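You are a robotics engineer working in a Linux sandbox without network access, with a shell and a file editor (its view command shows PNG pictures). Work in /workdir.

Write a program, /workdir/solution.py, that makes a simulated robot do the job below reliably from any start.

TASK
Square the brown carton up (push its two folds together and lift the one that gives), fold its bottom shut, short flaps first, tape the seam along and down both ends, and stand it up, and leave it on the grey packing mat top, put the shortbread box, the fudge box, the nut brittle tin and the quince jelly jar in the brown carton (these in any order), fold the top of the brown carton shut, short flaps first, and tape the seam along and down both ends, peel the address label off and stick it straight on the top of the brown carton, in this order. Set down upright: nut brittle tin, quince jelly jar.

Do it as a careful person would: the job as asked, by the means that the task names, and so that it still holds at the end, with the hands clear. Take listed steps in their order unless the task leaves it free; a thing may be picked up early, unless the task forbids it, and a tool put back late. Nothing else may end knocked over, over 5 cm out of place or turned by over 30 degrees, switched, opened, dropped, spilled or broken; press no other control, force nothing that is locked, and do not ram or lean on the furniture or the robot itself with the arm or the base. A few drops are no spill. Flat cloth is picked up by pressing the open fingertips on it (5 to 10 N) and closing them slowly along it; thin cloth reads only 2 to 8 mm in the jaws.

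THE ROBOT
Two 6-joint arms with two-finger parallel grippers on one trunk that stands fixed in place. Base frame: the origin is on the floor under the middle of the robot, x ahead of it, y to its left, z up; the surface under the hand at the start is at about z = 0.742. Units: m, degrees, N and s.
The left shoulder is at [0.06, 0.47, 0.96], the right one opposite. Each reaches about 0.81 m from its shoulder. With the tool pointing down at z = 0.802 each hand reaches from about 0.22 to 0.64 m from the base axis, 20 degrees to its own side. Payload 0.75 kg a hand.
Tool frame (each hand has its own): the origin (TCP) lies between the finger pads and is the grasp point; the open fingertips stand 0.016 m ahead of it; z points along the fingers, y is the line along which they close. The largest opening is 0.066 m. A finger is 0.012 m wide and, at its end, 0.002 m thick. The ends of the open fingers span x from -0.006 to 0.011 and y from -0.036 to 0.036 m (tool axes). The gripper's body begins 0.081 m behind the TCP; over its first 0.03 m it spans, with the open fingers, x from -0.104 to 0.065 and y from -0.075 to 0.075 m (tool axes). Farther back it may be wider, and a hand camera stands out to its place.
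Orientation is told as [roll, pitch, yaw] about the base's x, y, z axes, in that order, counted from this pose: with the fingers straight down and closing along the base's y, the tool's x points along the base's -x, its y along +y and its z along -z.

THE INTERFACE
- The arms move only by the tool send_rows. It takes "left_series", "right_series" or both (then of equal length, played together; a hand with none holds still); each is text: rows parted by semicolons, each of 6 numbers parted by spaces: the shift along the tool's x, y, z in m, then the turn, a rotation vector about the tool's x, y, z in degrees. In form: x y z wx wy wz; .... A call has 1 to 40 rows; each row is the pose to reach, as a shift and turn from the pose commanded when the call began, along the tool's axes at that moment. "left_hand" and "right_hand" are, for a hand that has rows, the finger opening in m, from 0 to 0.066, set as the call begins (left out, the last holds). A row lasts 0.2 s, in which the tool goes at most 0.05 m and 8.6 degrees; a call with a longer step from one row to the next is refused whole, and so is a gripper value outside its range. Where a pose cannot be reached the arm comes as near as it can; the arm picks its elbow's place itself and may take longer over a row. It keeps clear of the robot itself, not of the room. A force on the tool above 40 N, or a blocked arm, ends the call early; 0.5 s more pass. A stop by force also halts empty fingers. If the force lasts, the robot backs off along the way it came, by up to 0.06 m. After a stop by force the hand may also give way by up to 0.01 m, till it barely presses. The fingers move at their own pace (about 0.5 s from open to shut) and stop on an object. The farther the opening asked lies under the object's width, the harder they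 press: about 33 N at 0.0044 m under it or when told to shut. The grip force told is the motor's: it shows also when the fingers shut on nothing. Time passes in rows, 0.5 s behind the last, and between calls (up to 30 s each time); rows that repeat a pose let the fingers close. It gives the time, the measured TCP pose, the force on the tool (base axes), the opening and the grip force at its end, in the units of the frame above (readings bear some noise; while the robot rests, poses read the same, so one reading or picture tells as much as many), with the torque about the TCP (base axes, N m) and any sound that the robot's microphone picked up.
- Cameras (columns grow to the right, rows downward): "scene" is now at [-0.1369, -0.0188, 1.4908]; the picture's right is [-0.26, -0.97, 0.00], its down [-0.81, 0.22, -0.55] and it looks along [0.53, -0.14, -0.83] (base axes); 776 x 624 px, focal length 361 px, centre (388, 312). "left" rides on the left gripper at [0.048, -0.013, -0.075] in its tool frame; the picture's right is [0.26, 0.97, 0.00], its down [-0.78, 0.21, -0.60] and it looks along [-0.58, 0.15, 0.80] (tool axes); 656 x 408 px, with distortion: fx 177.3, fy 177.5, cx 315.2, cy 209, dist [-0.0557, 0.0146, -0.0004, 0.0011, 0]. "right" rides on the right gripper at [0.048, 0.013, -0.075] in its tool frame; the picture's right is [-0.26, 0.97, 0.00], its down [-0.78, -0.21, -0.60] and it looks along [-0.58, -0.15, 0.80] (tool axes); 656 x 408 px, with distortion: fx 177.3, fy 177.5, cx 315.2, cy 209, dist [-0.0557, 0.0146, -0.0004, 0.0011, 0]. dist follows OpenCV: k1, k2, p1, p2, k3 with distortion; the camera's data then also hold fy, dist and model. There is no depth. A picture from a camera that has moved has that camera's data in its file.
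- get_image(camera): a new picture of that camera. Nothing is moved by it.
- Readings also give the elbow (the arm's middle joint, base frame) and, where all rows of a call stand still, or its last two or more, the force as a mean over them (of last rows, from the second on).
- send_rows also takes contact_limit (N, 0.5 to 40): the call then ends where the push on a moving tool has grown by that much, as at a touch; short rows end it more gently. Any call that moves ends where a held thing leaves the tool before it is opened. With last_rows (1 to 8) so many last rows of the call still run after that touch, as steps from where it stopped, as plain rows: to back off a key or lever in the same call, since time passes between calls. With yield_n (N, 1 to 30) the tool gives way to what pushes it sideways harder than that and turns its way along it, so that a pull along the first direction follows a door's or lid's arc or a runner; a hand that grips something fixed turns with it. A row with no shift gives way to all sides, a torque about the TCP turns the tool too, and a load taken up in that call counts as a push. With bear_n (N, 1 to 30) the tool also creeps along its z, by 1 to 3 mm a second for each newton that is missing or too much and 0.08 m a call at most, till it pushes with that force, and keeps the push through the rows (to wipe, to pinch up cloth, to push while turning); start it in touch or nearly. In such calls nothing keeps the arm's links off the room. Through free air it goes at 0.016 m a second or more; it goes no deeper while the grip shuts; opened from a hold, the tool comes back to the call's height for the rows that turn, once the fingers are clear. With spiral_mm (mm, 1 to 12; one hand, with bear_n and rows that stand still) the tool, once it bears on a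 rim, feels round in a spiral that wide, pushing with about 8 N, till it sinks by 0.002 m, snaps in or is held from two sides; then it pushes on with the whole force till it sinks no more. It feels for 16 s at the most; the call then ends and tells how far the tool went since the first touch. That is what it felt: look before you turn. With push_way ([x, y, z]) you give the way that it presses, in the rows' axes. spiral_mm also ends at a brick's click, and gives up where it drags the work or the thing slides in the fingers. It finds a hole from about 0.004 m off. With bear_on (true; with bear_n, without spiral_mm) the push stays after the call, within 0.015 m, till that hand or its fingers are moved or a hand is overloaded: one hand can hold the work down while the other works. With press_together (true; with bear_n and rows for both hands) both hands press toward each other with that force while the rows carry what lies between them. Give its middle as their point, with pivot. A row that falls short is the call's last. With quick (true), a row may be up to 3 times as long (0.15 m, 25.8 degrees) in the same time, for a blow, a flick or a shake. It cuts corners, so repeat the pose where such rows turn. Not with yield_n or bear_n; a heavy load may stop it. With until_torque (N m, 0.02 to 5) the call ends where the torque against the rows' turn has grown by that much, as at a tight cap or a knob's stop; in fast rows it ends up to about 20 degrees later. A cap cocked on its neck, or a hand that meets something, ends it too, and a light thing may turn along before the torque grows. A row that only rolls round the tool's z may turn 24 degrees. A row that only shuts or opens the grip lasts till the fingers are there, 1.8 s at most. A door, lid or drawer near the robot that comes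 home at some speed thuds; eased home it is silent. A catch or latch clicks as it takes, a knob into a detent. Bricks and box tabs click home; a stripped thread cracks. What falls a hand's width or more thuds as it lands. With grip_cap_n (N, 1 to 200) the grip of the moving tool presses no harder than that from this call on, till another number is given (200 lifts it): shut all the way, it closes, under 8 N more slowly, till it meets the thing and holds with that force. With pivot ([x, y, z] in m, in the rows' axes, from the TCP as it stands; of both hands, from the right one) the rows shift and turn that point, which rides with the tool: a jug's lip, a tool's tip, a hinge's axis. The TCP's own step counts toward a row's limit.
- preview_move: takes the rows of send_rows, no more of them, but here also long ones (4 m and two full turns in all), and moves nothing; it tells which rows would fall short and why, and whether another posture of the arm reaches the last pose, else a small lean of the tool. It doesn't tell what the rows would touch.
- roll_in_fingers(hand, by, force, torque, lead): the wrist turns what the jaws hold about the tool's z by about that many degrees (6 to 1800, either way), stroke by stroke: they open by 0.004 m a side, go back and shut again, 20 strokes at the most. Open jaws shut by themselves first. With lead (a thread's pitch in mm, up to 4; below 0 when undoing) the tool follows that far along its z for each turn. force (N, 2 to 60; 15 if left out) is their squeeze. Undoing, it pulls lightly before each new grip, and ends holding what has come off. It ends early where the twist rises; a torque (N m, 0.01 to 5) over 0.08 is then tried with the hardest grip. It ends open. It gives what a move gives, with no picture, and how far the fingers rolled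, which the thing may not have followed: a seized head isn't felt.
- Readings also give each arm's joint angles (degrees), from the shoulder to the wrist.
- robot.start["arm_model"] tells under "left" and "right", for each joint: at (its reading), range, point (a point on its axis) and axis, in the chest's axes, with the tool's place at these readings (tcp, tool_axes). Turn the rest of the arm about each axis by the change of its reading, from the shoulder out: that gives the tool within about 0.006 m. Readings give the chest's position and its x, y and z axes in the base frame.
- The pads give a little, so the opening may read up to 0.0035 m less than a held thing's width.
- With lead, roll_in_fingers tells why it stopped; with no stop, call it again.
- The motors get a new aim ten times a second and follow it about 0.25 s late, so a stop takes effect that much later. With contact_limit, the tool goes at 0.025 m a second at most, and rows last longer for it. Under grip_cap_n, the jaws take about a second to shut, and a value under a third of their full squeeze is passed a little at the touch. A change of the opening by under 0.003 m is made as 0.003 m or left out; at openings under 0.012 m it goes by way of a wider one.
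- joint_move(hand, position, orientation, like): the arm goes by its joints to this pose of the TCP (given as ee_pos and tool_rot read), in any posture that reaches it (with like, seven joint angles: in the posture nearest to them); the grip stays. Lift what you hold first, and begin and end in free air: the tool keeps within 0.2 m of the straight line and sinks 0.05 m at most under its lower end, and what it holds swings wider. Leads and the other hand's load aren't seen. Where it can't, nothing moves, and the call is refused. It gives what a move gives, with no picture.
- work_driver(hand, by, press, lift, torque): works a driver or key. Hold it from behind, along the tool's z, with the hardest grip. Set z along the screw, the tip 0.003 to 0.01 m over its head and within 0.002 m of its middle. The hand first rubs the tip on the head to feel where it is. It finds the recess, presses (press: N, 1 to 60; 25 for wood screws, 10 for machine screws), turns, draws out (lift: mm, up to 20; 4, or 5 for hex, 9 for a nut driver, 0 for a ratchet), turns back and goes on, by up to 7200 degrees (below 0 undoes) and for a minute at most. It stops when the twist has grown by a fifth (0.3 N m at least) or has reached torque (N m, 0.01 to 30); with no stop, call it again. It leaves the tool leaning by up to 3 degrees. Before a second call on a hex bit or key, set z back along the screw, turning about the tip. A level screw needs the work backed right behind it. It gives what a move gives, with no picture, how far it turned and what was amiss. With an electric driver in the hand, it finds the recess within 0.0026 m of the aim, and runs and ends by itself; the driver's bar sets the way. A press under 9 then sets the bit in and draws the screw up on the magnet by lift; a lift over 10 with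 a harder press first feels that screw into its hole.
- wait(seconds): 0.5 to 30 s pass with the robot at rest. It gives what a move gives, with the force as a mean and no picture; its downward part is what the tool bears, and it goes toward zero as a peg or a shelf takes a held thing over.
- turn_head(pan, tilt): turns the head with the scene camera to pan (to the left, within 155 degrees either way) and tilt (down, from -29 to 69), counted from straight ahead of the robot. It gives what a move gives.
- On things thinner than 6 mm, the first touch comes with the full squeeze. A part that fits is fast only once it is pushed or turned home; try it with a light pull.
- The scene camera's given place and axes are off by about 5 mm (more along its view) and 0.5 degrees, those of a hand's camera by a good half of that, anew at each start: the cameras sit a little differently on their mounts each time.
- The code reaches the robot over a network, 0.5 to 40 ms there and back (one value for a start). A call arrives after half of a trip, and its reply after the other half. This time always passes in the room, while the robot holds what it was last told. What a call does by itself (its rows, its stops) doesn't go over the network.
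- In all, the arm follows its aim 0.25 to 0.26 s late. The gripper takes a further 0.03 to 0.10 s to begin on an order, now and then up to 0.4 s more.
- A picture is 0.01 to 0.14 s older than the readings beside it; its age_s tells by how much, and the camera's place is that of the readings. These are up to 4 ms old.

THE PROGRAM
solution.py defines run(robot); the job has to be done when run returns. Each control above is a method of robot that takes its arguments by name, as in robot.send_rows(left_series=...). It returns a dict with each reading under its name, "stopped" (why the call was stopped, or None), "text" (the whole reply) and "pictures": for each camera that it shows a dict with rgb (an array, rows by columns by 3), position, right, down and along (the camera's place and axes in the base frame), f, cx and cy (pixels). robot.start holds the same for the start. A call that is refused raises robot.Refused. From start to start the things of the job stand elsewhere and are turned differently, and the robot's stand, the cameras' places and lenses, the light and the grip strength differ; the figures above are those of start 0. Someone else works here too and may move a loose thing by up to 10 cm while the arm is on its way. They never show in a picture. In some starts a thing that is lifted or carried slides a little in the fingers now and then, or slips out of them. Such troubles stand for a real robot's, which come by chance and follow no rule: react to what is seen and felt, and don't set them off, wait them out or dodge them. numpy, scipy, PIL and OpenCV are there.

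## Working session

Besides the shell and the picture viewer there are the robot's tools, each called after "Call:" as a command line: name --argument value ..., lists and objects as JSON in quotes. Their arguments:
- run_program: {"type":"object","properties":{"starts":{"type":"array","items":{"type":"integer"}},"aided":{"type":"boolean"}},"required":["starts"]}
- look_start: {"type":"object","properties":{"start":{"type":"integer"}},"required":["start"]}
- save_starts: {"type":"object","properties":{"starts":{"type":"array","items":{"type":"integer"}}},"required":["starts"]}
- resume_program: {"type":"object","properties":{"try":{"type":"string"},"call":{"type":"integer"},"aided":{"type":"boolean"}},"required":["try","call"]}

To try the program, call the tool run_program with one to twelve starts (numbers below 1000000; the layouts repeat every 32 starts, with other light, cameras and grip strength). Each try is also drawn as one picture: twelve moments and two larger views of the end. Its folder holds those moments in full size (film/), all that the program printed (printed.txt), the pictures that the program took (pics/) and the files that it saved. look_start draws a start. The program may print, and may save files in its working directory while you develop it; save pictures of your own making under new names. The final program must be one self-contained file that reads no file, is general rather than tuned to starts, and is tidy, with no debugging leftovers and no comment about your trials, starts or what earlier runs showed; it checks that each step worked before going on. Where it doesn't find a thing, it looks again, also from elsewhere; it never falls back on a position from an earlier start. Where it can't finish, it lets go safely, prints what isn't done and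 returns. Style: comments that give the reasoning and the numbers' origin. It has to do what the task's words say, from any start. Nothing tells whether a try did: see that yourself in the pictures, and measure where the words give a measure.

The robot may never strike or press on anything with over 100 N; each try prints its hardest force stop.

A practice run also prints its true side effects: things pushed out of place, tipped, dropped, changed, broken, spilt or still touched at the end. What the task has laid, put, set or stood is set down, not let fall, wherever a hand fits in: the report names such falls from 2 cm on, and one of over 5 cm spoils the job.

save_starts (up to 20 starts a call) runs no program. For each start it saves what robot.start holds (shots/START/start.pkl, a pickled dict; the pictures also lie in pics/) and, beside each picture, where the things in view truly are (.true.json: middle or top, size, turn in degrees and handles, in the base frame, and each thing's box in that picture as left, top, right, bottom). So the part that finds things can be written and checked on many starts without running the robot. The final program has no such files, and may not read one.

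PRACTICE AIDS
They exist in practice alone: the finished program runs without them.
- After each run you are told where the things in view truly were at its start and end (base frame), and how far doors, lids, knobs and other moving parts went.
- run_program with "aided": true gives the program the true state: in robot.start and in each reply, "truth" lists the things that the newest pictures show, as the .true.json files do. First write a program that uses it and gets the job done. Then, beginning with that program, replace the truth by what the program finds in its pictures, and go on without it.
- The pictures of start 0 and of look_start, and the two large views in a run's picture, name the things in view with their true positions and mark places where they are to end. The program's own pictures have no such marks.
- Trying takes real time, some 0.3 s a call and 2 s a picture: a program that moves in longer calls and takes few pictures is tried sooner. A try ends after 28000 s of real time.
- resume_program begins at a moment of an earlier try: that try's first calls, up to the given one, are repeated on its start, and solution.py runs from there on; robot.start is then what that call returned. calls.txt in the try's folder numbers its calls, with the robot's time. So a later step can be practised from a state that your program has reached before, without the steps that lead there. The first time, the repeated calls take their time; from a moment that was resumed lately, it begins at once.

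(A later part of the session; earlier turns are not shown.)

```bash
        return [raised(start, 0.12), raised(start, 0.012), start, pushing(start, -9 * EZ), pushing(end, -9 * EZ), raised(end, 0.01), raised(end, 0.1)]

    route = take_positions(b, {"right": b.choose("right", drag_the_carton, product((15, 28, 40), (0, 0.04), (0, 20, -20)))})
    b.move_both(route[1:2], {"right": 0.066})
    b.settle("right")
    b.move_both(route[2:5], step=0.008, swing=2.5); show(b, 'dragged')
    b.move_both(route[5:])
    finish(b, target)


def feel_mat(b, hand, point, R, tip):
    """The height at which this fingertip reads when it is on the mat beside `point`."""
    b.move(hand, put((*point[:2], MAT + 0.015), R, tip))
    b.move(hand, put((*point[:2], MAT), R, tip), step=0.005)
    if not b.press(hand, -EZ, 0.03):
        raise Stuck("the %s hand does not find the mat" % hand)
    return b.where(hand, tip)[2]


def ledge_of(carton):
    """A long flap is 4 mm longer than the short one that lies on it, which leaves a ledge."""
    return carton.corner(0) + carton.R @ vec(0.11, 0, HINGE[0] + FLAP)


def under_fold(carton, angle, turned, floor=MAT, out=0.0):
    """The right hand's lower finger under the right fold, with the short wall there raised by `angle`."""
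    along, near = carton.R[:, 0], carton.R[:, 2]
    swing, tilt = turned + min(angle, 60) / 3, 45 + 0.6 * min(angle, 50)
    slope = max(angle, math.degrees(math.atan2(cos(tilt), sin(tilt) * sin(swing))))
    point = carton.corner(1) + 0.03 * near + along * (SHORT * cos(angle) - 0.025 * cos(slope) + BOARD * sin(angle) + out)
    point[2] = floor + max(0.003, SHORT * sin(angle) - 0.025 * sin(slope))
    R = edgewise(heading(-near) + swing, tilt, 1)
    return put(point, R, lower_tip(R, 0.06))


def open_flat(b):
    """Pin the lower layer by its ledge and lift the right fold until the walls lean over the other way."""
    carton = b.carton

    def pin_the_ledge(turned, tilt):
        R = edgewise(heading(-carton.R[:, 2]) + turned, tilt, -1)
        return [put(ledge_of(carton) + carton.R[:, 2] * out + z * EZ, R, lower_tip(R, 0)) for out, z in ((0.02, 0.1), (0.02, -0.012), (-0.012, -0.012))]

    def lift_the_fold(turned):
        start = under_fold(carton, 0, turned, out=0.04)
        return [raised(start, 0.12), start] + [under_fold(carton, angle, turned) for angle in range(0, 111, 10)]

    plan = {"right": b.choose("right", lift_the_fold, product((50, 40, 60)), enough=4),
            "left": b.choose("left", pin_the_ledge, product((0, -10, -20, -30), (41, 38, 35)), enough=6)}
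    R, (turned,) = take_positions(b, plan)[0]["left"][1], plan["right"][2]
    tip = lower_tip(R, 0)
    b.move_both([{}], {"left": 0.0, "right": 0.06})
    mat = feel_mat(b, "left", ledge_of(carton) + 0.02 * carton.R[:, 2], R, tip)
    # The fingertip glides in between the two layers' heights, so that the upper layer stops it over the ledge.
    height = 0.0075
    for _ in range(4):
        ledge, near = ledge_of(carton), carton.R[:, 2]
        b.move("left", put((*(ledge + 0.03 * near)[:2], mat + height), R, tip), step=0.01)
        b.glide("left", -0.042 * near)
        b.move("left", put((*(ledge - 0.015 * near)[:2], mat - 0.01), R, tip), step=0.005)
        level = b.where("left", tip)[2] - mat
        log('mat', mat, 'ledge', level); show(b, 'pin')
        if FAKE or 0.0015 < level < 0.006:
            break
        height += 0.002 if level < 0.0015 else -0.002
        b.shift("left", 0.035 * EZ)
        b.shift("left", 0.04 * near)
        carton = see_carton(b)
    else:
        raise Stuck("the left fingertip does not come to rest on the ledge")
    carton = see_carton(b)
    p, R = under_fold(carton, 0, turned, out=0.04)
    floor = feel_mat(b, "right", p + R @ lower_tip(R, 0.06), R, lower_tip(R, 0.06))
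    b.move("right", *[under_fold(carton, 0, turned, floor + 0.001, out) for out in (0.04, 0.008)], step=0.005); show(b, 'under %.4f' % floor)
    b.move("right", *[under_fold(carton, angle, turned, floor) for angle in (10, 20, 30)], step=0.006); show(b, 'th30')
    b.move("right", *[under_fold(carton, angle, turned, floor) for angle in range(40, 111, 10)], step=0.012); show(b, 'th110')
    b.wait(5)  # the creases creep while they are held
    b.move("right", *[under_fold(carton, angle, turned, floor) for angle in range(100, 39, -10)], step=0.02)
    b.move_both([{"right": backed(b.goal("right"), 0.05), "left": raised(backed(b.goal("left"), 0.05), 0.01)}])
    b.move_both([{hand: raised(b.goal(hand), 0.12) for hand in HANDS}])
    b.carton = carton.but(skew=50.0, centre=carton.corner(0) + carton.R @ (LONG * EX + SHORT * flat(50)) / 2)
    finish(b, b.carton, carton)


def turning(start, end, gap):
    """Poses of the carton from one rest to another, just clear of the mat in between."""
    poses = [end.but(centre=p, R=R) for p, R in between((start.centre, start.R), (end.centre, end.R), 9)]
    return [pose.but(centre=pose.centre + (MAT + gap - pose.lowest()) * EZ) for pose in poses]


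def flap_grip(carton, i, swing, side, offset, bend=0.0):
    """Jaws on flap i, bent outward by `bend`; the fingers cross its edge `swing` off square."""
    hinge, way, normal = carton.flap(i, carton.flaps[i] - bend)
    edge = carton.wall(i)[1]
    return hinge + way * (FLAP - 0.02) + edge * offset, tool(edge * sin(swing) - way * cos(swing), normal, edge * side)


def carry_by_flap(b, hand, flaps, target, lift, offset=0.0):
    """Pinch one of these flaps and bring the carton to `target`, lifted by `lift` or sliding."""
    carton = b.carton
    way = turning(carton, target, lift)

    def carry_the_carton(i, swing, side, bend):
        # The carton's weight bends the flap by 5 degrees.
        start, end = (flap_grip(pose, i, swing, side, offset, bend) for pose in (carton, target))
        return ([raised(backed(start, 0.06), 0.04), backed(start, 0.06), start]
                + [flap_grip(pose, i, swing, side, offset, 5 if lift else bend) for pose in way] + [end, backed(end, 0.07)])

    options = [(i, swing, side, bend) for swing, bend, side, i in product((0, 15, -15, 25, -25, 35, -35), (0,) if lift else (0, 20), (1, -1), flaps)
               if carton(outline(*flap_grip(carton, i, swing, side, offset, bend))).min() > 0.008]
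    route = take_positions(b, {hand: b.choose(hand, carry_the_carton, options, least=-3 if lift else 4)})
    b.move_both(route[1:3], {hand: 0.05}); show(b, 'astride')
    b.grip(hand, 0.0); show(b, 'grip')
    if b.opening(hand) < 0.001 and not FAKE:
        raise Stuck("the %s hand missed the flap" % hand)
    b.move_both(route[3:-2], step=0.02, swing=4); show(b, 'over')
    b.move_both(route[-2:-1], step=0.005); show(b, 'down')
    b.grip(hand, 0.04)
    b.move_both(route[-1:])
    b.carton = target
    finish(b, target, carton)


def slide(b, x, y, yaw, flaps=range(4)):
    """Bring the standing carton to a place by a pinched flap, in stages where the wrist cannot do it in one."""
    for _ in range(5):
        carton = b.carton
        target = carton.moved(x, y, yaw)
        if carton.is_near(target, 0.015, 5):
            return
        for share, hand in product((1, 0.6, 0.3), ("right", "left")):
            p, R = between((carton.centre, carton.R), (target.centre, target.R), 10)[round(10 * share) - 1]
            try:
                # On its lower flaps' edges it is lifted, since they would fold under.
                carry_by_flap(b, hand, flaps, carton.but(centre=p, R=R), 0.008 if carton.flaps[4] < 45 else 0)
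                break
            except NoWay:
                continue
        else:
            return


def push_folds(b, last):
    """Push the two sharp corners of the standing carton together until its skew is `last`, since the creases spring back."""
    carton = b.carton
    skews = np.linspace(carton.skew, last, 10)
    first = max((0, 2), key=lambda i: carton.corner(i)[1])
    plan = {}
    for hand, i in (("left", first), ("right", 2 - first)):
        def push_a_fold(tilt):
            def at(skew, out=0.0):
                # The corner sinks in between the open fingers, and the carton turns under them by half the change.
                shape = carton.but(skew=skew)
                inward = shape.yaw + skew / 2 + 90 * i
                point = shape.corner(i) + flat(inward) * ((0.026 * cos(skew / 2) - BOARD) / sin(skew / 2) - out) + 0.02 * EZ
                return put(point, aim(inward - 0.14 * (skew - carton.skew), tilt), fingertip())
            start = at(carton.skew, 0.05)
            return [raised(start, 0.15), start] + [at(skew) for skew in (*skews, *skews[-2::-1])] + [raised(start, 0.03), raised(start, 0.15)]
        plan[hand] = b.choose(hand, push_a_fold, product((60, 50, 70, 40)))
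    route = take_positions(b, plan)
    b.move_both(route[1:2], {hand: 0.05 for hand in HANDS}); show(b, 'beside')
    b.move_both(route[2:12], step=0.008); show(b, 'over')
    b.wait(6); show(b, 'held')
    b.move_both(route[12:], step=0.015)
    b.carton = carton.but(skew=88.0, R=rz(carton.yaw - 0.5 * (88 - carton.skew)))
    finish(b, b.carton, b.carton.but(skew=70.0))


# ---------------------------------------------------------------- folding an end shut

def on_flap(carton, i, angle, R, out=0.0):
    """The fingertips on flap i at this angle, pushing unless they stay `out`; they slide toward the hinge so as not to go deep."""
    hinge, way, normal = carton.flap(i, angle)
    lever, bend = np.interp(angle, (0, 90, 135), (0.058, 0.055, 0.045)), angle - carton.flaps[i]
    # What a hinge resists with (N m), as felt: stiff for 25 degrees, then yielding.
    torque = 0 if out else np.interp(bend, (0, 25, 100), (0, 0.13, 0.27)) * (1.45, 1.0)[i % 2]
    return pushing(put(hinge + way * lever + normal * (0.005 + out), R, fingertip()), -normal * torque / lever)


def fold_short_flaps(b):
    """Both at once, so that the carton stays put, and as far in as the goods allow: they spring back by 45 per cent."""
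    carton, plan = b.carton, {}
    for hand in HANDS:
        i = carton.side_of((1, 3), hand)
        first = carton.flaps[i]

        def fold_a_short_flap(last, turned, roll):
            def at(angle, out=0.0):
                R = aim(heading(-carton.wall(i)[2]) + turned, np.interp(angle, (-55, 0, 40, 120), (72, 55, 55, last)), roll)
                return on_flap(carton, i, angle, R, out)
            away = backed(at(first, 0.012), 0.04)
            return ([raised(away, 0.06), away, at(first, 0.012)] + [at(angle) for angle in np.linspace(first, 134, 11)]
                    + [at(75, 0.005), raised(backed(at(75), 0.05), 0.03)])
        others = [other_hand(*[pose[:2] for pose in plan["left"][0][-4:]])] if plan else []
        plan[hand] = b.choose(hand, fold_a_short_flap, product((30, 40), (0, 12, -12), (180, 0)), [carton.folded(135, 1, 3), *others], enough=8)
    route = take_positions(b, plan)
    b.move_both(route[1:3], {hand: 0.04 for hand in HANDS}); show(b, 'beside')
    b.move_both(route[3:9], step=0.008); show(b, 'half')
    b.move_both(route[9:-2], step=0.008); show(b, 'over')
    b.wait(3)
    b.move_both(route[-2:], step=0.02)
    b.carton = carton.folded(75, 1, 3)
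    finish(b)


def plan_long_fold(b, hand, also=()):
    carton = b.carton
    i = carton.side_of((0, 2), hand)
    first = carton.flaps[i]

    def fold_a_long_flap(turned, tilt, roll):
        def at(angle, out=0.0):
            R = aim(heading(-carton.wall(i)[2]) + turned, np.interp(angle, (-55, 0), (tilt + 17, tilt)), roll)
            return on_flap(carton, i, angle, R, out)
        away = backed(at(first, 0.012), 0.04)
        return ([raised(away, 0.06), away, at(first, 0.012)] + [at(angle) for angle in np.linspace(first, 90, 9)]
                + [at(60, 0.005), raised(backed(at(60), 0.05), 0.03)])
    return b.choose(hand, fold_a_long_flap, product((0, 20, -20, 40, -40), (55, 45), (180, 0)), [carton.folded(90, 0, 1, 2, 3), *also], enough=15)


def plan_hold(b, also=()):
    """The left hand presses both long flaps down near the robot's end, a finger either side of the seam."""
    top, seam = b.carton.lid()

    def hold_both_flaps(turned, tilt, roll):
        R = aim(heading(seam) + 180 - turned, tilt, roll)
        return [pushing(put(top + 0.06 * seam + z * EZ, R, fingertip()), -force * EZ) for z, force in ((0.09, 0), (0.05, 0), (0.02, 6), (0, 17))]
    return b.choose("left", hold_both_flaps, product((35, 45, 55), (50, 42, 35), (180, 0)), [b.carton.folded(90, 0, 1, 2, 3), *also], enough=8)


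def hold_shut(b, route, q, _):
    b.jump("left", *route[0][:2], like=q)
    b.move("left", route[1], jaws=0.066)
    b.settle("left")
    b.move("left", *route[2:], step=0.008); show(b, 'holding')


def fold_long_flaps(b):
    """Ends with the left hand holding them shut.

    Short flaps that stand above level jam the long ones, so the open right hand holds both down
    between its fingers' flanks until the left long flap has caught them.
    """
    carton = b.carton
    inward = -carton.wall(carton.side_of((0, 2), "right"))[2]

    def hold_both_short_flaps(tilt, roll):
        low = put(carton.centre - 0.03 * inward + (HINGE[1] - 0.024) * EZ, aim(heading(inward), tilt, roll), fingertip())
        return [raised(low, 0.14), raised(low, 0.06), low]

    plan = {"left": plan_long_fold(b, "left")}
    left = plan["left"][0]
    plan["right"] = b.choose("right", hold_both_short_flaps, product((18, 10, 0), (0, 180)), [carton, other_hand(*[pose[:2] for pose in left[6:10]])])
    wedge = plan["right"][0]
    right, q, _ = plan_long_fold(b, "right", [other_hand(left[11][:2])])
    hold = plan_hold(b, [other_hand(right[-3][:2])])
    b.move_both([take_positions(b, plan)[1], {"left": left[2]}], {"left": 0.0, "right": 0.066})
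    b.settle("right")
    b.move("right", wedge[2], step=0.006); show(b, 'wedge')
    b.move("left", *left[3:10], step=0.008); show(b, 'left')
    b.move("right", wedge[0], jaws=0.04)
    b.move("left", *left[10:12], step=0.008); show(b, 'left')
    b.jump("right", *right[0], like=q)
    b.move("right", *right[1:3], jaws=0.0)
    b.move("right", *right[3:12], step=0.008); show(b, 'right')
    b.move("left", *left[-2:], step=0.02)
    b.carton = carton.folded(90, 0, 1, 2, 3)
    hold_shut(b, *hold)
    b.move("right", *right[-2:], step=0.02)
    park(b, "right")
    see_carton(b)


# ---------------------------------------------------------------- taping

GUN_HOLD = (GUN_GRIP, aim(0, -17, 180))  # the tool in the gun's frame


def handle_grip(gun, roll):
    return placed(gun.frame(), (GUN_GRIP, aim(0, 0, roll)))


def grip_handle(b, roll):
    above = raised(handle_grip(b.things["tape gun"], roll), 0.11)
    b.jump("right", *above, like=solve_joints("right", *above))
    b.move("right", raised(above, -0.03), jaws=0.066)
    gun = b.things["tape gun"] = recheck(b, "right", b.things["tape gun"])
    b.move("right", raised(handle_grip(gun, roll), 0.04), jaws=0.045)
    b.settle("right")
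    b.move("right", handle_grip(gun, roll), step=0.015)
    b.settle("right")
    b.grip("right", 0.0); show(b, 'grip')
    if not 0.017 < b.opening("right") < 0.028 and not FAKE:
        raise Stuck("the right hand missed the tape gun's handle")
    return gun


def let_go_of_gun(b, gun):
    b.holding = False
    b.grip("right", 0.045)
    b.shift("right", 0.1 * EZ)
    b.things["tape gun"] = gun


def shift_gun(b, to):
    """Slide and turn the gun on the table."""
    gun = grip_handle(b, 0)
    b.move("right", *[handle_grip(gun.at(*at), 0) for at in np.linspace((*gun.foot[:2], gun.yaw), (*to.foot[:2], gun.yaw + wrap(to.yaw - gun.yaw)), 5)], step=0.01)
    let_go_of_gun(b, to)


def gun_swing(gun):
    """The hand's way up from the table: the heavy roll stays behind and comes to hang under the fingers."""
    p, R = handle_grip(gun, 180)
    return [(p + 0.2 * sin(a) * EZ + 0.1 * (1 - cos(a)) * flat(gun.yaw), R) for a in range(0, 91, 15)]


# With the fingers pointing up, the gun swings back until its roll rests on a finger, which is a hold that repeats.
GUN_POSTURES = np.array([(-25, 10, 70, 0, 90, 80), (-25, 10, 85, 0, 40, 0), (-25, 10, 90, 0, -15, 0), (-25, 10, 90, 0, -85, 0), (-10, 10, 90, 0, -35, 0)], float)


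def take_gun(b):
    gun = b.things["tape gun"]
    # The roll has to lie on the camera's side of the hand; the wrist reaches that only with the gun turned to the left.
    handy = heading(handle_grip(gun, 0)[0] - SHOULDER["right"]) + 24
    if wrap(handy - gun.yaw) > 3:
        shift_gun(b, gun.at(*gun.foot[:2], handy))
    gun = grip_handle(b, 180)
    del b.things["tape gun"]
    b.holding = True
    b.move("right", *gun_swing(gun), step=0.02)
    b.shift("right", 0.08 * EZ)
    for q in GUN_POSTURES:
        b.by_joints("right", q)
    return gun


def lay_gun(b, gun):
    for q in GUN_POSTURES[2::-1]:
        b.by_joints("right", q)
    route = gun_swing(gun)[-2::-1]
    b.jump("right", *raised(route[0], 0.06), like=solve_joints("right", *route[-1]))
    b.move("right", *route, step=0.015); show(b, 'gun down')
    let_go_of_gun(b, gun)
    park(b, "right")


def tape_stations(last_rake):
    """The roller's way up the far wall, along the seam toward the robot and down the near wall, in six parts.

    Each station is (along the seam, above the lid, rake, push along the seam, push upward). The tape
    takes from about 6 N on. The rakes keep the roll, the blade and the hand off the carton.
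    """
    edge, r = LONG / 2 + BOARD, ROLLER_RADIUS
    wall = edge + r
    return ([(-wall - 0.04, 0.05, 105, 0, 0), (-wall - 0.012, -0.05, 118, 0, 0)],
            [(-wall, -0.05, 118, 4, 1)] + [(-wall, z, 118, 8, 2) for z in (-0.05, -0.035, -0.02, -0.005)]
            + [(-wall - 0.004, 0.004, 116, 0, 0), (-edge - 0.006, r + 0.006, 105, 0, 0), (-edge + 0.008, r + 0.006, 62, 0, 0)],
            [(-edge + 0.008, r, 62, 0.5, -6)] + [(s, r, 62, 1, -10) for s in np.linspace(-edge + 0.008, -0.03, 4)],
            [(s, r, np.interp(s, (-0.03, 0.1), (62, 40)), 1, -10) for s in (0, 0.03, 0.06, 0.085, edge - 0.006)],
            [(edge, r + 0.004, last_rake, 0, 0), (wall + 0.008, r + 0.004, last_rake, 0, 0), (wall + 0.006, -0.006, last_rake, 0, 0),
             (wall, -0.006, last_rake, -4, 0), (wall, -0.008, last_rake, -8, 0)] + [(wall, z, last_rake, -8, -2) for z in (-0.02, -0.035, -0.05)],
            [(wall + 0.01, -0.05, last_rake + 6, 0, 0), (edge + 0.05, 0, 45, 0, 0), (edge + 0.06, 0.07, 45, 0, 0)])


def gun_at(carton, hold, s, z, rake, along, up):
    """The hand's pose for a station; `rake` is how far the handle is raised from the way of travel."""
    top, seam = carton.lid()
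    force = along * seam + up * EZ
    x, y = -seam * cos(rake) - EZ * sin(rake), EZ * cos(rake) - seam * sin(rake)
    p, R = put(top + s * seam + z * EZ, np.column_stack([x, y, np.cross(x, y)]), ROLLER)
    across = R @ unit(np.cross(ROLLER - GUN_GRIP, EZ))
    give = np.interp(force @ across, (-7, -4, 4, 7), (-0.014, -0.004, 0.004, 0.014))  # the handle rocks between the narrow fingers
    return pushing(placed((p + give * across, R), hold), force, relative(hold, (ROLLER, np.eye(3)))[0])


def see_hold(b, hold):
    """The gun's hold as it would be with nothing pushing on it."""
    view = look(b, "right")
    view.pose = relative(b.pose("right"), view.pose)
    (p, R), match = find_hold(view, hold)
    note('hold', b, view, (p, R), match)
    if match < 0.5:
        raise Stuck("the tape gun is not in the hand as it should be")
    return p, R @ rz(heading(R[0]))


def plan_taping(b):
    def tape_the_seam(last_rake):
        return [gun_at(b.carton, GUN_HOLD, *station) for part in tape_stations(last_rake) for station in part]
    return b.choose("right", tape_the_seam, product((36, 29, 22)), [b.carton], enough=4)


def tape_seam(b):
    """One strip over the shut end, which the left hand is holding. It gives way to the gun once half is stuck."""
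    carton = b.carton
    top, seam = carton.lid()
    left = np.cross(seam, EZ)
    _, q, (last_rake,) = plan_taping(b)
    parts = tape_stations(last_rake)
    gun = take_gun(b)
    try:
        hold = see_hold(b, GUN_HOLD)
        b.jump("right", *gun_at(carton, hold, *parts[0][0])[:2], like=q)

        def roll(stations):
            # The gun shifts in the fingers with every push, so the hand's camera keeps track of it.
            nonlocal hold
            for station in stations:
                b.move("right", gun_at(carton, hold, *station), step=0.006 if any(station[3:]) else 0.012, swing=4)
                hold = see_hold(b, hold); note('station', b, carton, hold, station)

        roll(parts[0] + parts[1] + parts[2])
        b.move("left", raised(b.goal("left"), 0.03), step=0.01)
        b.shift("left", 0.09 * left + 0.03 * EZ)
        roll(parts[3])
        # The light carton would slide from the push on its near wall.
        R = aim(heading(seam) + 120, 55, 180 if b.goal("left")[1][2, 0] > 0 else 0)
        beside = [put(top + y * left + z * EZ, R, fingertip()) for y, z in ((0.09, 0.05), (0.055, 0.02), (0.055, 0))]
        b.move("left", *beside[:2], jaws=0.0)
        b.move("left", beside[2], pushing(beside[2], -14 * EZ), step=0.005); show(b, 'pressed')
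        roll(parts[4])
        b.move("right", *[gun_at(carton, hold, *station) for station in parts[5]])
        b.shift("right", -0.12 * left)  # this tears the tape off at the blade
        b.move("left", beside[1], beside[0])
    except Stuck:
        if b.opening("right") > 0.015:
            b.shift("right", 0.08 * EZ)
            lay_gun(b, gun)
        raise
    lay_gun(b, gun)
    finish(b)


# ---------------------------------------------------------------- turning the carton over

def steer(b, target):
    """Slide the squared carton to `target`, caged at two opposite corners between the open fingers."""
    carton, plan = b.carton, {}
    way = [(pose.centre, pose.R) for pose in (carton, target)]
    first = max(range(4), key=lambda i: unit(carton.corner(i) - carton.centre) @ flat(105))
    for hand, i in (("left", first), ("right", first + 2)):
        inward, diagonal = carton.yaw + 45 + 90 * i, unit(carton.centre - carton.corner(i))

        def steer_the_carton(tilt, turned):
            R = aim(inward + turned, tilt)
            beside, on = (relative(way[0], put(carton.corner(i) + depth * flat(inward) + 0.01 * EZ, R, fingertip())) for depth in (-0.015, 0.02))
            return ([raised(placed(way[0], beside), 0.14), placed(way[0], beside), placed(way[0], on)]
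                    + [pushing(placed(frame, on), 4 * frame[1] @ carton.R.T @ diagonal) for frame in way]
                    + [placed(way[1], beside), raised(placed(way[1], beside), 0.14)])
        plan[hand] = b.choose(hand, steer_the_carton, product((50, 60, 40, 70), (0, 10, -10)), [carton, target])
    route = take_positions(b, plan)
    b.move_both(route[1:2], {hand: 0.05 for hand in HANDS})
    b.move_both(route[2:-2], step=0.007, swing=2); show(b, 'steered')
    b.move_both(route[-2:-1], step=0.01)
    b.move_both(route[-1:])
    b.carton = target
    finish(b)


def tumble(b, x, y, yaw):
    """Clamp the long walls between both hands' fingertips and roll the carton a quarter turn away from the robot."""
    carton, plan = b.carton, {}
    across = carton.wall(carton.side_of((0, 2), "left"))[2]
    near = np.cross(EZ, across)
    end = carton.but(centre=(x, y, 0), R=rz(yaw + 90 - heading(across)) @ turn(90 * across) @ carton.R).grounded()
    way = [(pose.centre, pose.R) for pose in (carton, *turning(carton, end, 0.012), end)]
    for hand, out in (("left", across), ("right", -across)):
        # Fingertips hold on a wall only while they lie about level, so they lean 12 degrees at most.
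        def roll_the_carton(lean, phase, roll):
            side = EZ * cos(phase) + near * sin(phase)
            R = tool(-out * cos(lean) - side * sin(lean), np.cross(out, side), out) @ rz(roll)
            middle = carton.centre + 0.005 * EZ + 0.02 * near + out * (SHORT / 2 + BOARD)
            beside, on = (relative(way[0], put(middle + out * gap, R, fingertip())) for gap in (0.02, 0.001))
            return ([raised(placed(way[0], beside), 0.13), placed(way[0], beside), placed(way[0], on)]
                    + [pushing(placed(frame, on), -8 * frame[1] @ carton.R.T @ out) for frame in way]
                    + [placed(way[-1], beside), raised(placed(way[-1], beside), 0.13)])
        plan[hand] = b.choose(hand, roll_the_carton, product((12, 4), (45, 65, 25, 90), (0, 180)))
    route = take_positions(b, plan)
    b.move_both(route[1:2], {hand: 0.04 for hand in HANDS})
    b.settle(*HANDS)
    b.move_both(route[2:4], step=0.006); show(b, 'clamped')
    b.move_both(route[4:-3], step=0.012, swing=4); show(b, 'over')
    b.move_both(route[-3:-2], step=0.004); show(b, 'down')
    b.move_both(route[-2:-1], step=0.008)
    b.move_both(route[-1:])
    b.carton = end
    finish(b, end, carton)


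def spread(b, flaps):
    """Bend two facing flaps outward, both at once so that the light carton does not tip. From 98 degrees they return to 54."""
    carton, plan = b.carton, {}
    for hand in HANDS:
        i = carton.side_of(flaps, hand)
        first = carton.flaps[i]

        def spread_a_flap(tilt, turned, roll):
            R = aim(heading(carton.flap(i)[0] - SHOULDER[hand]) + turned, tilt, roll)

            def at(angle, gap=0.0):
                hinge, way, normal = carton.flap(i, angle)
                lever = np.interp(-angle, (0, 45, 90), (0.064, 0.05, 0.044))
                torque = 0 if gap else (0.007, 0.005)[i % 2] * (first - angle)  # N m a degree, as felt
                return pushing(put(hinge + way * lever - normal * (0.005 + gap), R, fingertip()), normal * torque / lever)
            return ([raised(at(first, 0.02), 0.06), at(first, 0.02)] + [at(angle) for angle in np.linspace(first, -98, 7)]
                    + [at(angle, 0.005) for angle in (-70, -45)] + [raised(at(-45, 0.005), 0.1)])
        others = [other_hand(*[pose[:2] for pose in plan["left"][0][1:3]])] if plan else []
        plan[hand] = b.choose(hand, spread_a_flap, product((15, 25, 35), (0, 40, -40), (0, 180, 90, -90)), [carton.folded(-98, *flaps), *others])
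    route = take_positions(b, plan)
    b.move_both(route[1:2], {hand: 0.0 for hand in HANDS})
    b.settle(*HANDS)
    b.move_both(route[2:-3], step=0.008); show(b, 'out')
    b.wait(1)
    b.move_both(route[-3:], step=0.015)
    b.carton = carton.folded(-54, *flaps)
    finish(b)
E
python3 - <<'E'
s=open('/workdir/dev/see.py').read()
s=s.replace('''def look(b, camera="scene"):
    """A new view, its pose corrected and the robot marked in it."""
    view = View(b.picture(camera))
''','''HEAD = {"pan": -5, "tilt": 50}
PARK = {"left": (vec(0.28, 0.40, 1.08), aim(-15, 10)), "right": (vec(0.28, -0.48, 1.08), aim(0, 10))}


def look(b, camera="scene", pan=None):
    """A new view, its pose corrected and the robot marked in it. With `pan` the head looks aside for it."""
    if pan is not None:
        b.robot.turn_head(**{**HEAD, "pan": pan})
    view = View(b.picture(camera))
    if pan is not None:
        b.robot.turn_head(**HEAD)
''')
s=s.replace('''    for pan in (-5, -15, 5):
        b.robot.turn_head(pan=pan, tilt=50)
        scene = look(b)
''','''    b.robot.turn_head(**HEAD)
    park(b, *HANDS)
    for pan in (None, -20, 10):
        scene = look(b, pan=pan)
''').replace('''        postures = sighting_poses(hand, mat, 12)
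        while postures:
            q = postures.pop(np.argmin([np.abs(q - b.arm[hand].q).max() for q in postures]))
''','''        postures = sighting_poses(hand, mat, 18)
        # The carton hides much of the mat, so some pictures are of no use; seven good ones are plenty.
        while postures and sum(shot[0] == hand for shot in shots) < 7:
            q = postures.pop(np.argmin([np.abs(q - b.arm[hand].q).max() for q in postures[:max(1, len(postures) - 10)]]))
''').replace('''    b.take_over(HANDS)
    park(b, *HANDS)''','''    b.take_over(HANDS)''')
s=s[:s.index("    def match(self, solids):")].rstrip()+"\n\n\n"+s[s.index("def finger_solids"):]
open('/workdir/dev/see.py','w').write(s)
E
cat > tmp/scan.py <<'E'
import sys,time
for f in ('base','carton','see','find','thing','steps'): exec(open('/workdir/dev/%s.py'%f).read())
np.set_printoptions(precision=2, suppress=True, linewidth=200); R_=[]; FAKE=True
def note(*a):
    if a[0]=='choose': R_.append((a[1][0],a[3][0],a[2]))
show=log=lambda *a:None
class Done(Exception): pass
def take_positions(b,plan): raise Done
class B(Body):
    def __init__(s,c,mat=(0.6,0,0)): s.carton=c; s.things={}; s.mat=vec(*mat)
def rate(f,c,*a):
    R_.clear()
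    try: f(B(c),*a)
    except (Done,NoWay): pass
    w=min(R_,key=lambda r:r[1]); return '%s%3.0f'%(w[0],max(w[1],-99))
def scan(name,f,xs,ys,yaws):
    print(name,'| y',ys,'x',xs)
    for yaw in yaws: print('%5d'%yaw,' | '.join(' '.join(f(x,y,yaw) for x in xs) for y in ys),flush=True)
shut=lambda c:c.folded(90,0,1,2,3)
exec(sys.argv[1])
E
(python3 tmp/scan.py "
Y=(-.06,-.13,-.2,-.26)
scan('open',lambda x,y,a:rate(open_flat,lying(x,y,a,2)),(.46,.5,.53),Y,(-90,-100,-112,-125))
scan('stand',lambda x,y,a:rate(carry_by_flap,lying(x+.02,y+.025,a,50),'right',[2],on_end(.44,min(y+.1,-.08),-100,50),.008,.03),(.46,.5,.53),Y,(-90,-100,-112,-125))
Y=(-.08,-.12,-.16,-.2); X=(.42,.45,.48)
scan('push',lambda x,y,a:rate(push_folds,on_end(x,y,a,50),138),X,Y,(-80,-100,-120))
scan('short',lambda x,y,a:rate(fold_short_flaps,on_end(x,y,a)),X,Y,(-90,-100,-112,-124))
scan('short top',lambda x,y,a:rate(fold_short_flaps,on_end(x,y,a,legs=0).folded(-54,0,1,2,3)),(.44,.47,.5),Y,(-90,-100,-112))
" > tmp/o0 2>&1 & python3 tmp/scan.py "
Y=(-.08,-.12,-.16,-.2); X=(.42,.45,.48)
scan('long',lambda x,y,a:rate(fold_long_flaps,on_end(x,y,a).folded(75,1,3)),X,Y,(-10,-20,-30,-40))
scan('tape',lambda x,y,a:rate(plan_taping,shut(on_end(x,y,a))),X,Y,(-10,-20,-30,-40))
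scan('tumble',lambda x,y,a:rate(tumble,shut(on_end(x,y,a)),x+.01,y,a+5),X,Y,(-5,-15,-25))
X=(.44,.47,.5)
scan('long top',lambda x,y,a:rate(fold_long_flaps,on_end(x,y,a,legs=0).folded(-54,0,2).folded(75,1,3)),X,Y,(-20,-30,-40))
scan('tape top',lambda x,y,a:rate(plan_taping,shut(on_end(x,y,a,legs=0))),X,Y,(-20,-30,-40))
" > tmp/o1 2>&1; wait; cat tmp/o0 tmp/o1)
```

```text
open | y (-0.06, -0.13, -0.2, -0.26) x (0.46, 0.5, 0.53)
  -90 l  6 l 15 l 17 | l  6 l  7 l  9 | l  6 l  5 l  2 | l-99 l-99 l-99
 -100 r  7 r 12 r 15 | r  6 r 10 l 11 | l  7 l  8 l  8 | l -1 l -6 l-99
 -112 r  4 r -1 r -7 | r  0 r  0 r  3 | r  6 l  7 l  7 | l  6 l  1 l -4
 -125 l 10 l  6 l 14 | r  7 r  5 r  7 | r  3 r  2 r  2 | r-11 r -2 l -5
stand | y (-0.06, -0.13, -0.2, -0.26) x (0.46, 0.5, 0.53)
  -90 r-28 r-28 r-17 | r-28 r-26 r -4 | r-28 r-22 r-14 | r-28 r-28 r-17
 -100 r-28 r-28 r-18 | r-28 r-28 r-26 | r-28 r-28 r-26 | r-28 r-28 r-18
 -112 r-28 r-28 r-26 | r-28 r-28 r-26 | r-28 r-28 r-26 | r-28 r-28 r-20
 -125 r-28 r-28 r-17 | r-28 r-28 r-17 | r-28 r-28 r-17 | r-28 r-16 r  8
push | y (-0.08, -0.12, -0.16, -0.2) x (0.42, 0.45, 0.48)
  -80 r-99 r-99 r-99 | r  3 r-99 r-99 | r  7 r-99 r-99 | r  5 r-99 r-99
 -100 l 13 l 10 r-99 | r 18 r 16 r 11 | r 17 r 12 r 16 | r 15 r 10 r 10
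 -120 l 12 l 13 l 13 | l 23 l 11 l 15 | l 10 l 14 l 15 | l 15 l 14 l  8
short | y (-0.08, -0.12, -0.16, -0.2) x (0.42, 0.45, 0.48)
  -90 l  7 l  7 l  7 | l  7 l  7 l  7 | r  7 r  7 l  5 | r  7 l  5 l-99
 -100 r  7 r  7 r  7 | r  7 r  7 l  5 | l  7 l  5 l-99 | l  5 l-99 l-99
 -112 r  7 l  5 l  5 | l  5 l  5 l-99 | l  5 l-99 l-99 | l-99 l-99 l-99
 -124 l-99 l-99 l-99 | l-99 l-99 l-99 | l-99 l-99 l-99 | l-99 l-99 l-99
short top | y (-0.08, -0.12, -0.16, -0.2) x (0.44, 0.47, 0.5)
  -90 l 23 l 20 l 14 | l 18 l 12 l 10 | l  9 l 13 l  6 | l 10 l  1 l-99
 -100 l 19 l 13 l 12 | l 11 l 10 l  7 | l 13 l  5 l-99 | l -1 l-99 l-99
 -112 l  9 l 11 l  1 | l 11 l  0 l-99 | l-99 l-99 l-99 | l-99 l-99 l-99
long | y (-0.08, -0.12, -0.16, -0.2) x (0.42, 0.45, 0.48)
  -10 r  9 r  9 r  8 | r  9 r  8 r  8 | r  8 r  8 r  4 | r  8 l -1 l -8
  -20 r  9 r  8 r  8 | r  8 r  8 r  6 | r  8 r  6 r  6 | r  4 r  6 l-99
  -30 r -0 r  2 r  4 | r  3 r  6 r  6 | r  6 r  6 r  6 | r  6 l-99 l-99
  -40 r -1 r -1 r -1 | r -1 r -1 l-99 | r -1 l-99 l-99 | l-99 l-99 l-99
tape | y (-0.08, -0.12, -0.16, -0.2) x (0.42, 0.45, 0.48)
  -10 r 10 r-99 r-99 | r 13 r-99 r-99 | r 15 r-99 r-99 | r 11 r  3 r-99
  -20 r 21 r 16 r -0 | r 21 r 17 r 10 | r 21 r 19 r 11 | r 16 r 19 r 12
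  -30 r 22 r 22 r 20 | r 22 r 22 r 21 | r 22 r 22 r 21 | r 22 r 22 r 21
  -40 r 22 r 22 r 22 | r 22 r 22 r 22 | r 22 r 22 r 22 | r 22 r 22 r 22
tumble | y (-0.08, -0.12, -0.16, -0.2) x (0.42, 0.45, 0.48)
   -5 r 17 r 17 l 13 | r 16 l 14 l 12 | l 14 l 12 l 11 | l 12 l 10 l  5
  -15 l 14 l 12 l 11 | l 13 l 12 l  6 | l 12 l  6 l -2 | l  6 l -3 l-99
  -25 l 11 l  5 l-13 | l  6 l -3 l-99 | l -2 l-99 l-99 | l-99 l-99 l-99
long top | y (-0.08, -0.12, -0.16, -0.2) x (0.44, 0.47, 0.5)
  -20 l 12 l 14 r  4 | l 17 l 12 l  8 | l  9 l  9 l  7 | l  2 l  1 l-99
  -30 r  5 r  7 r  9 | r  9 l  8 l 10 | l  9 l  8 l -5 | l  2 l-99 l-99
  -40 r -1 r -6 r  0 | r -1 r  0 l-99 | r  1 l-99 l-99 | l-99 l-99 l-99
tape top | y (-0.08, -0.12, -0.16, -0.2) x (0.44, 0.47, 0.5)
  -20 r 10 r  2 r-99 | r 11 r  5 r -8 | r  9 r  6 r -4 | r  3 r  5 r -3
  -30 r 16 r 14 r  8 | r 16 r 15 r  9 | r 15 r 16 r 10 | r  9 r 11 r 10
  -40 r 16 r 16 r 18 | r 16 r 16 r 19 | r 16 r 16 r 19 | r 16 r 16 r 19
```

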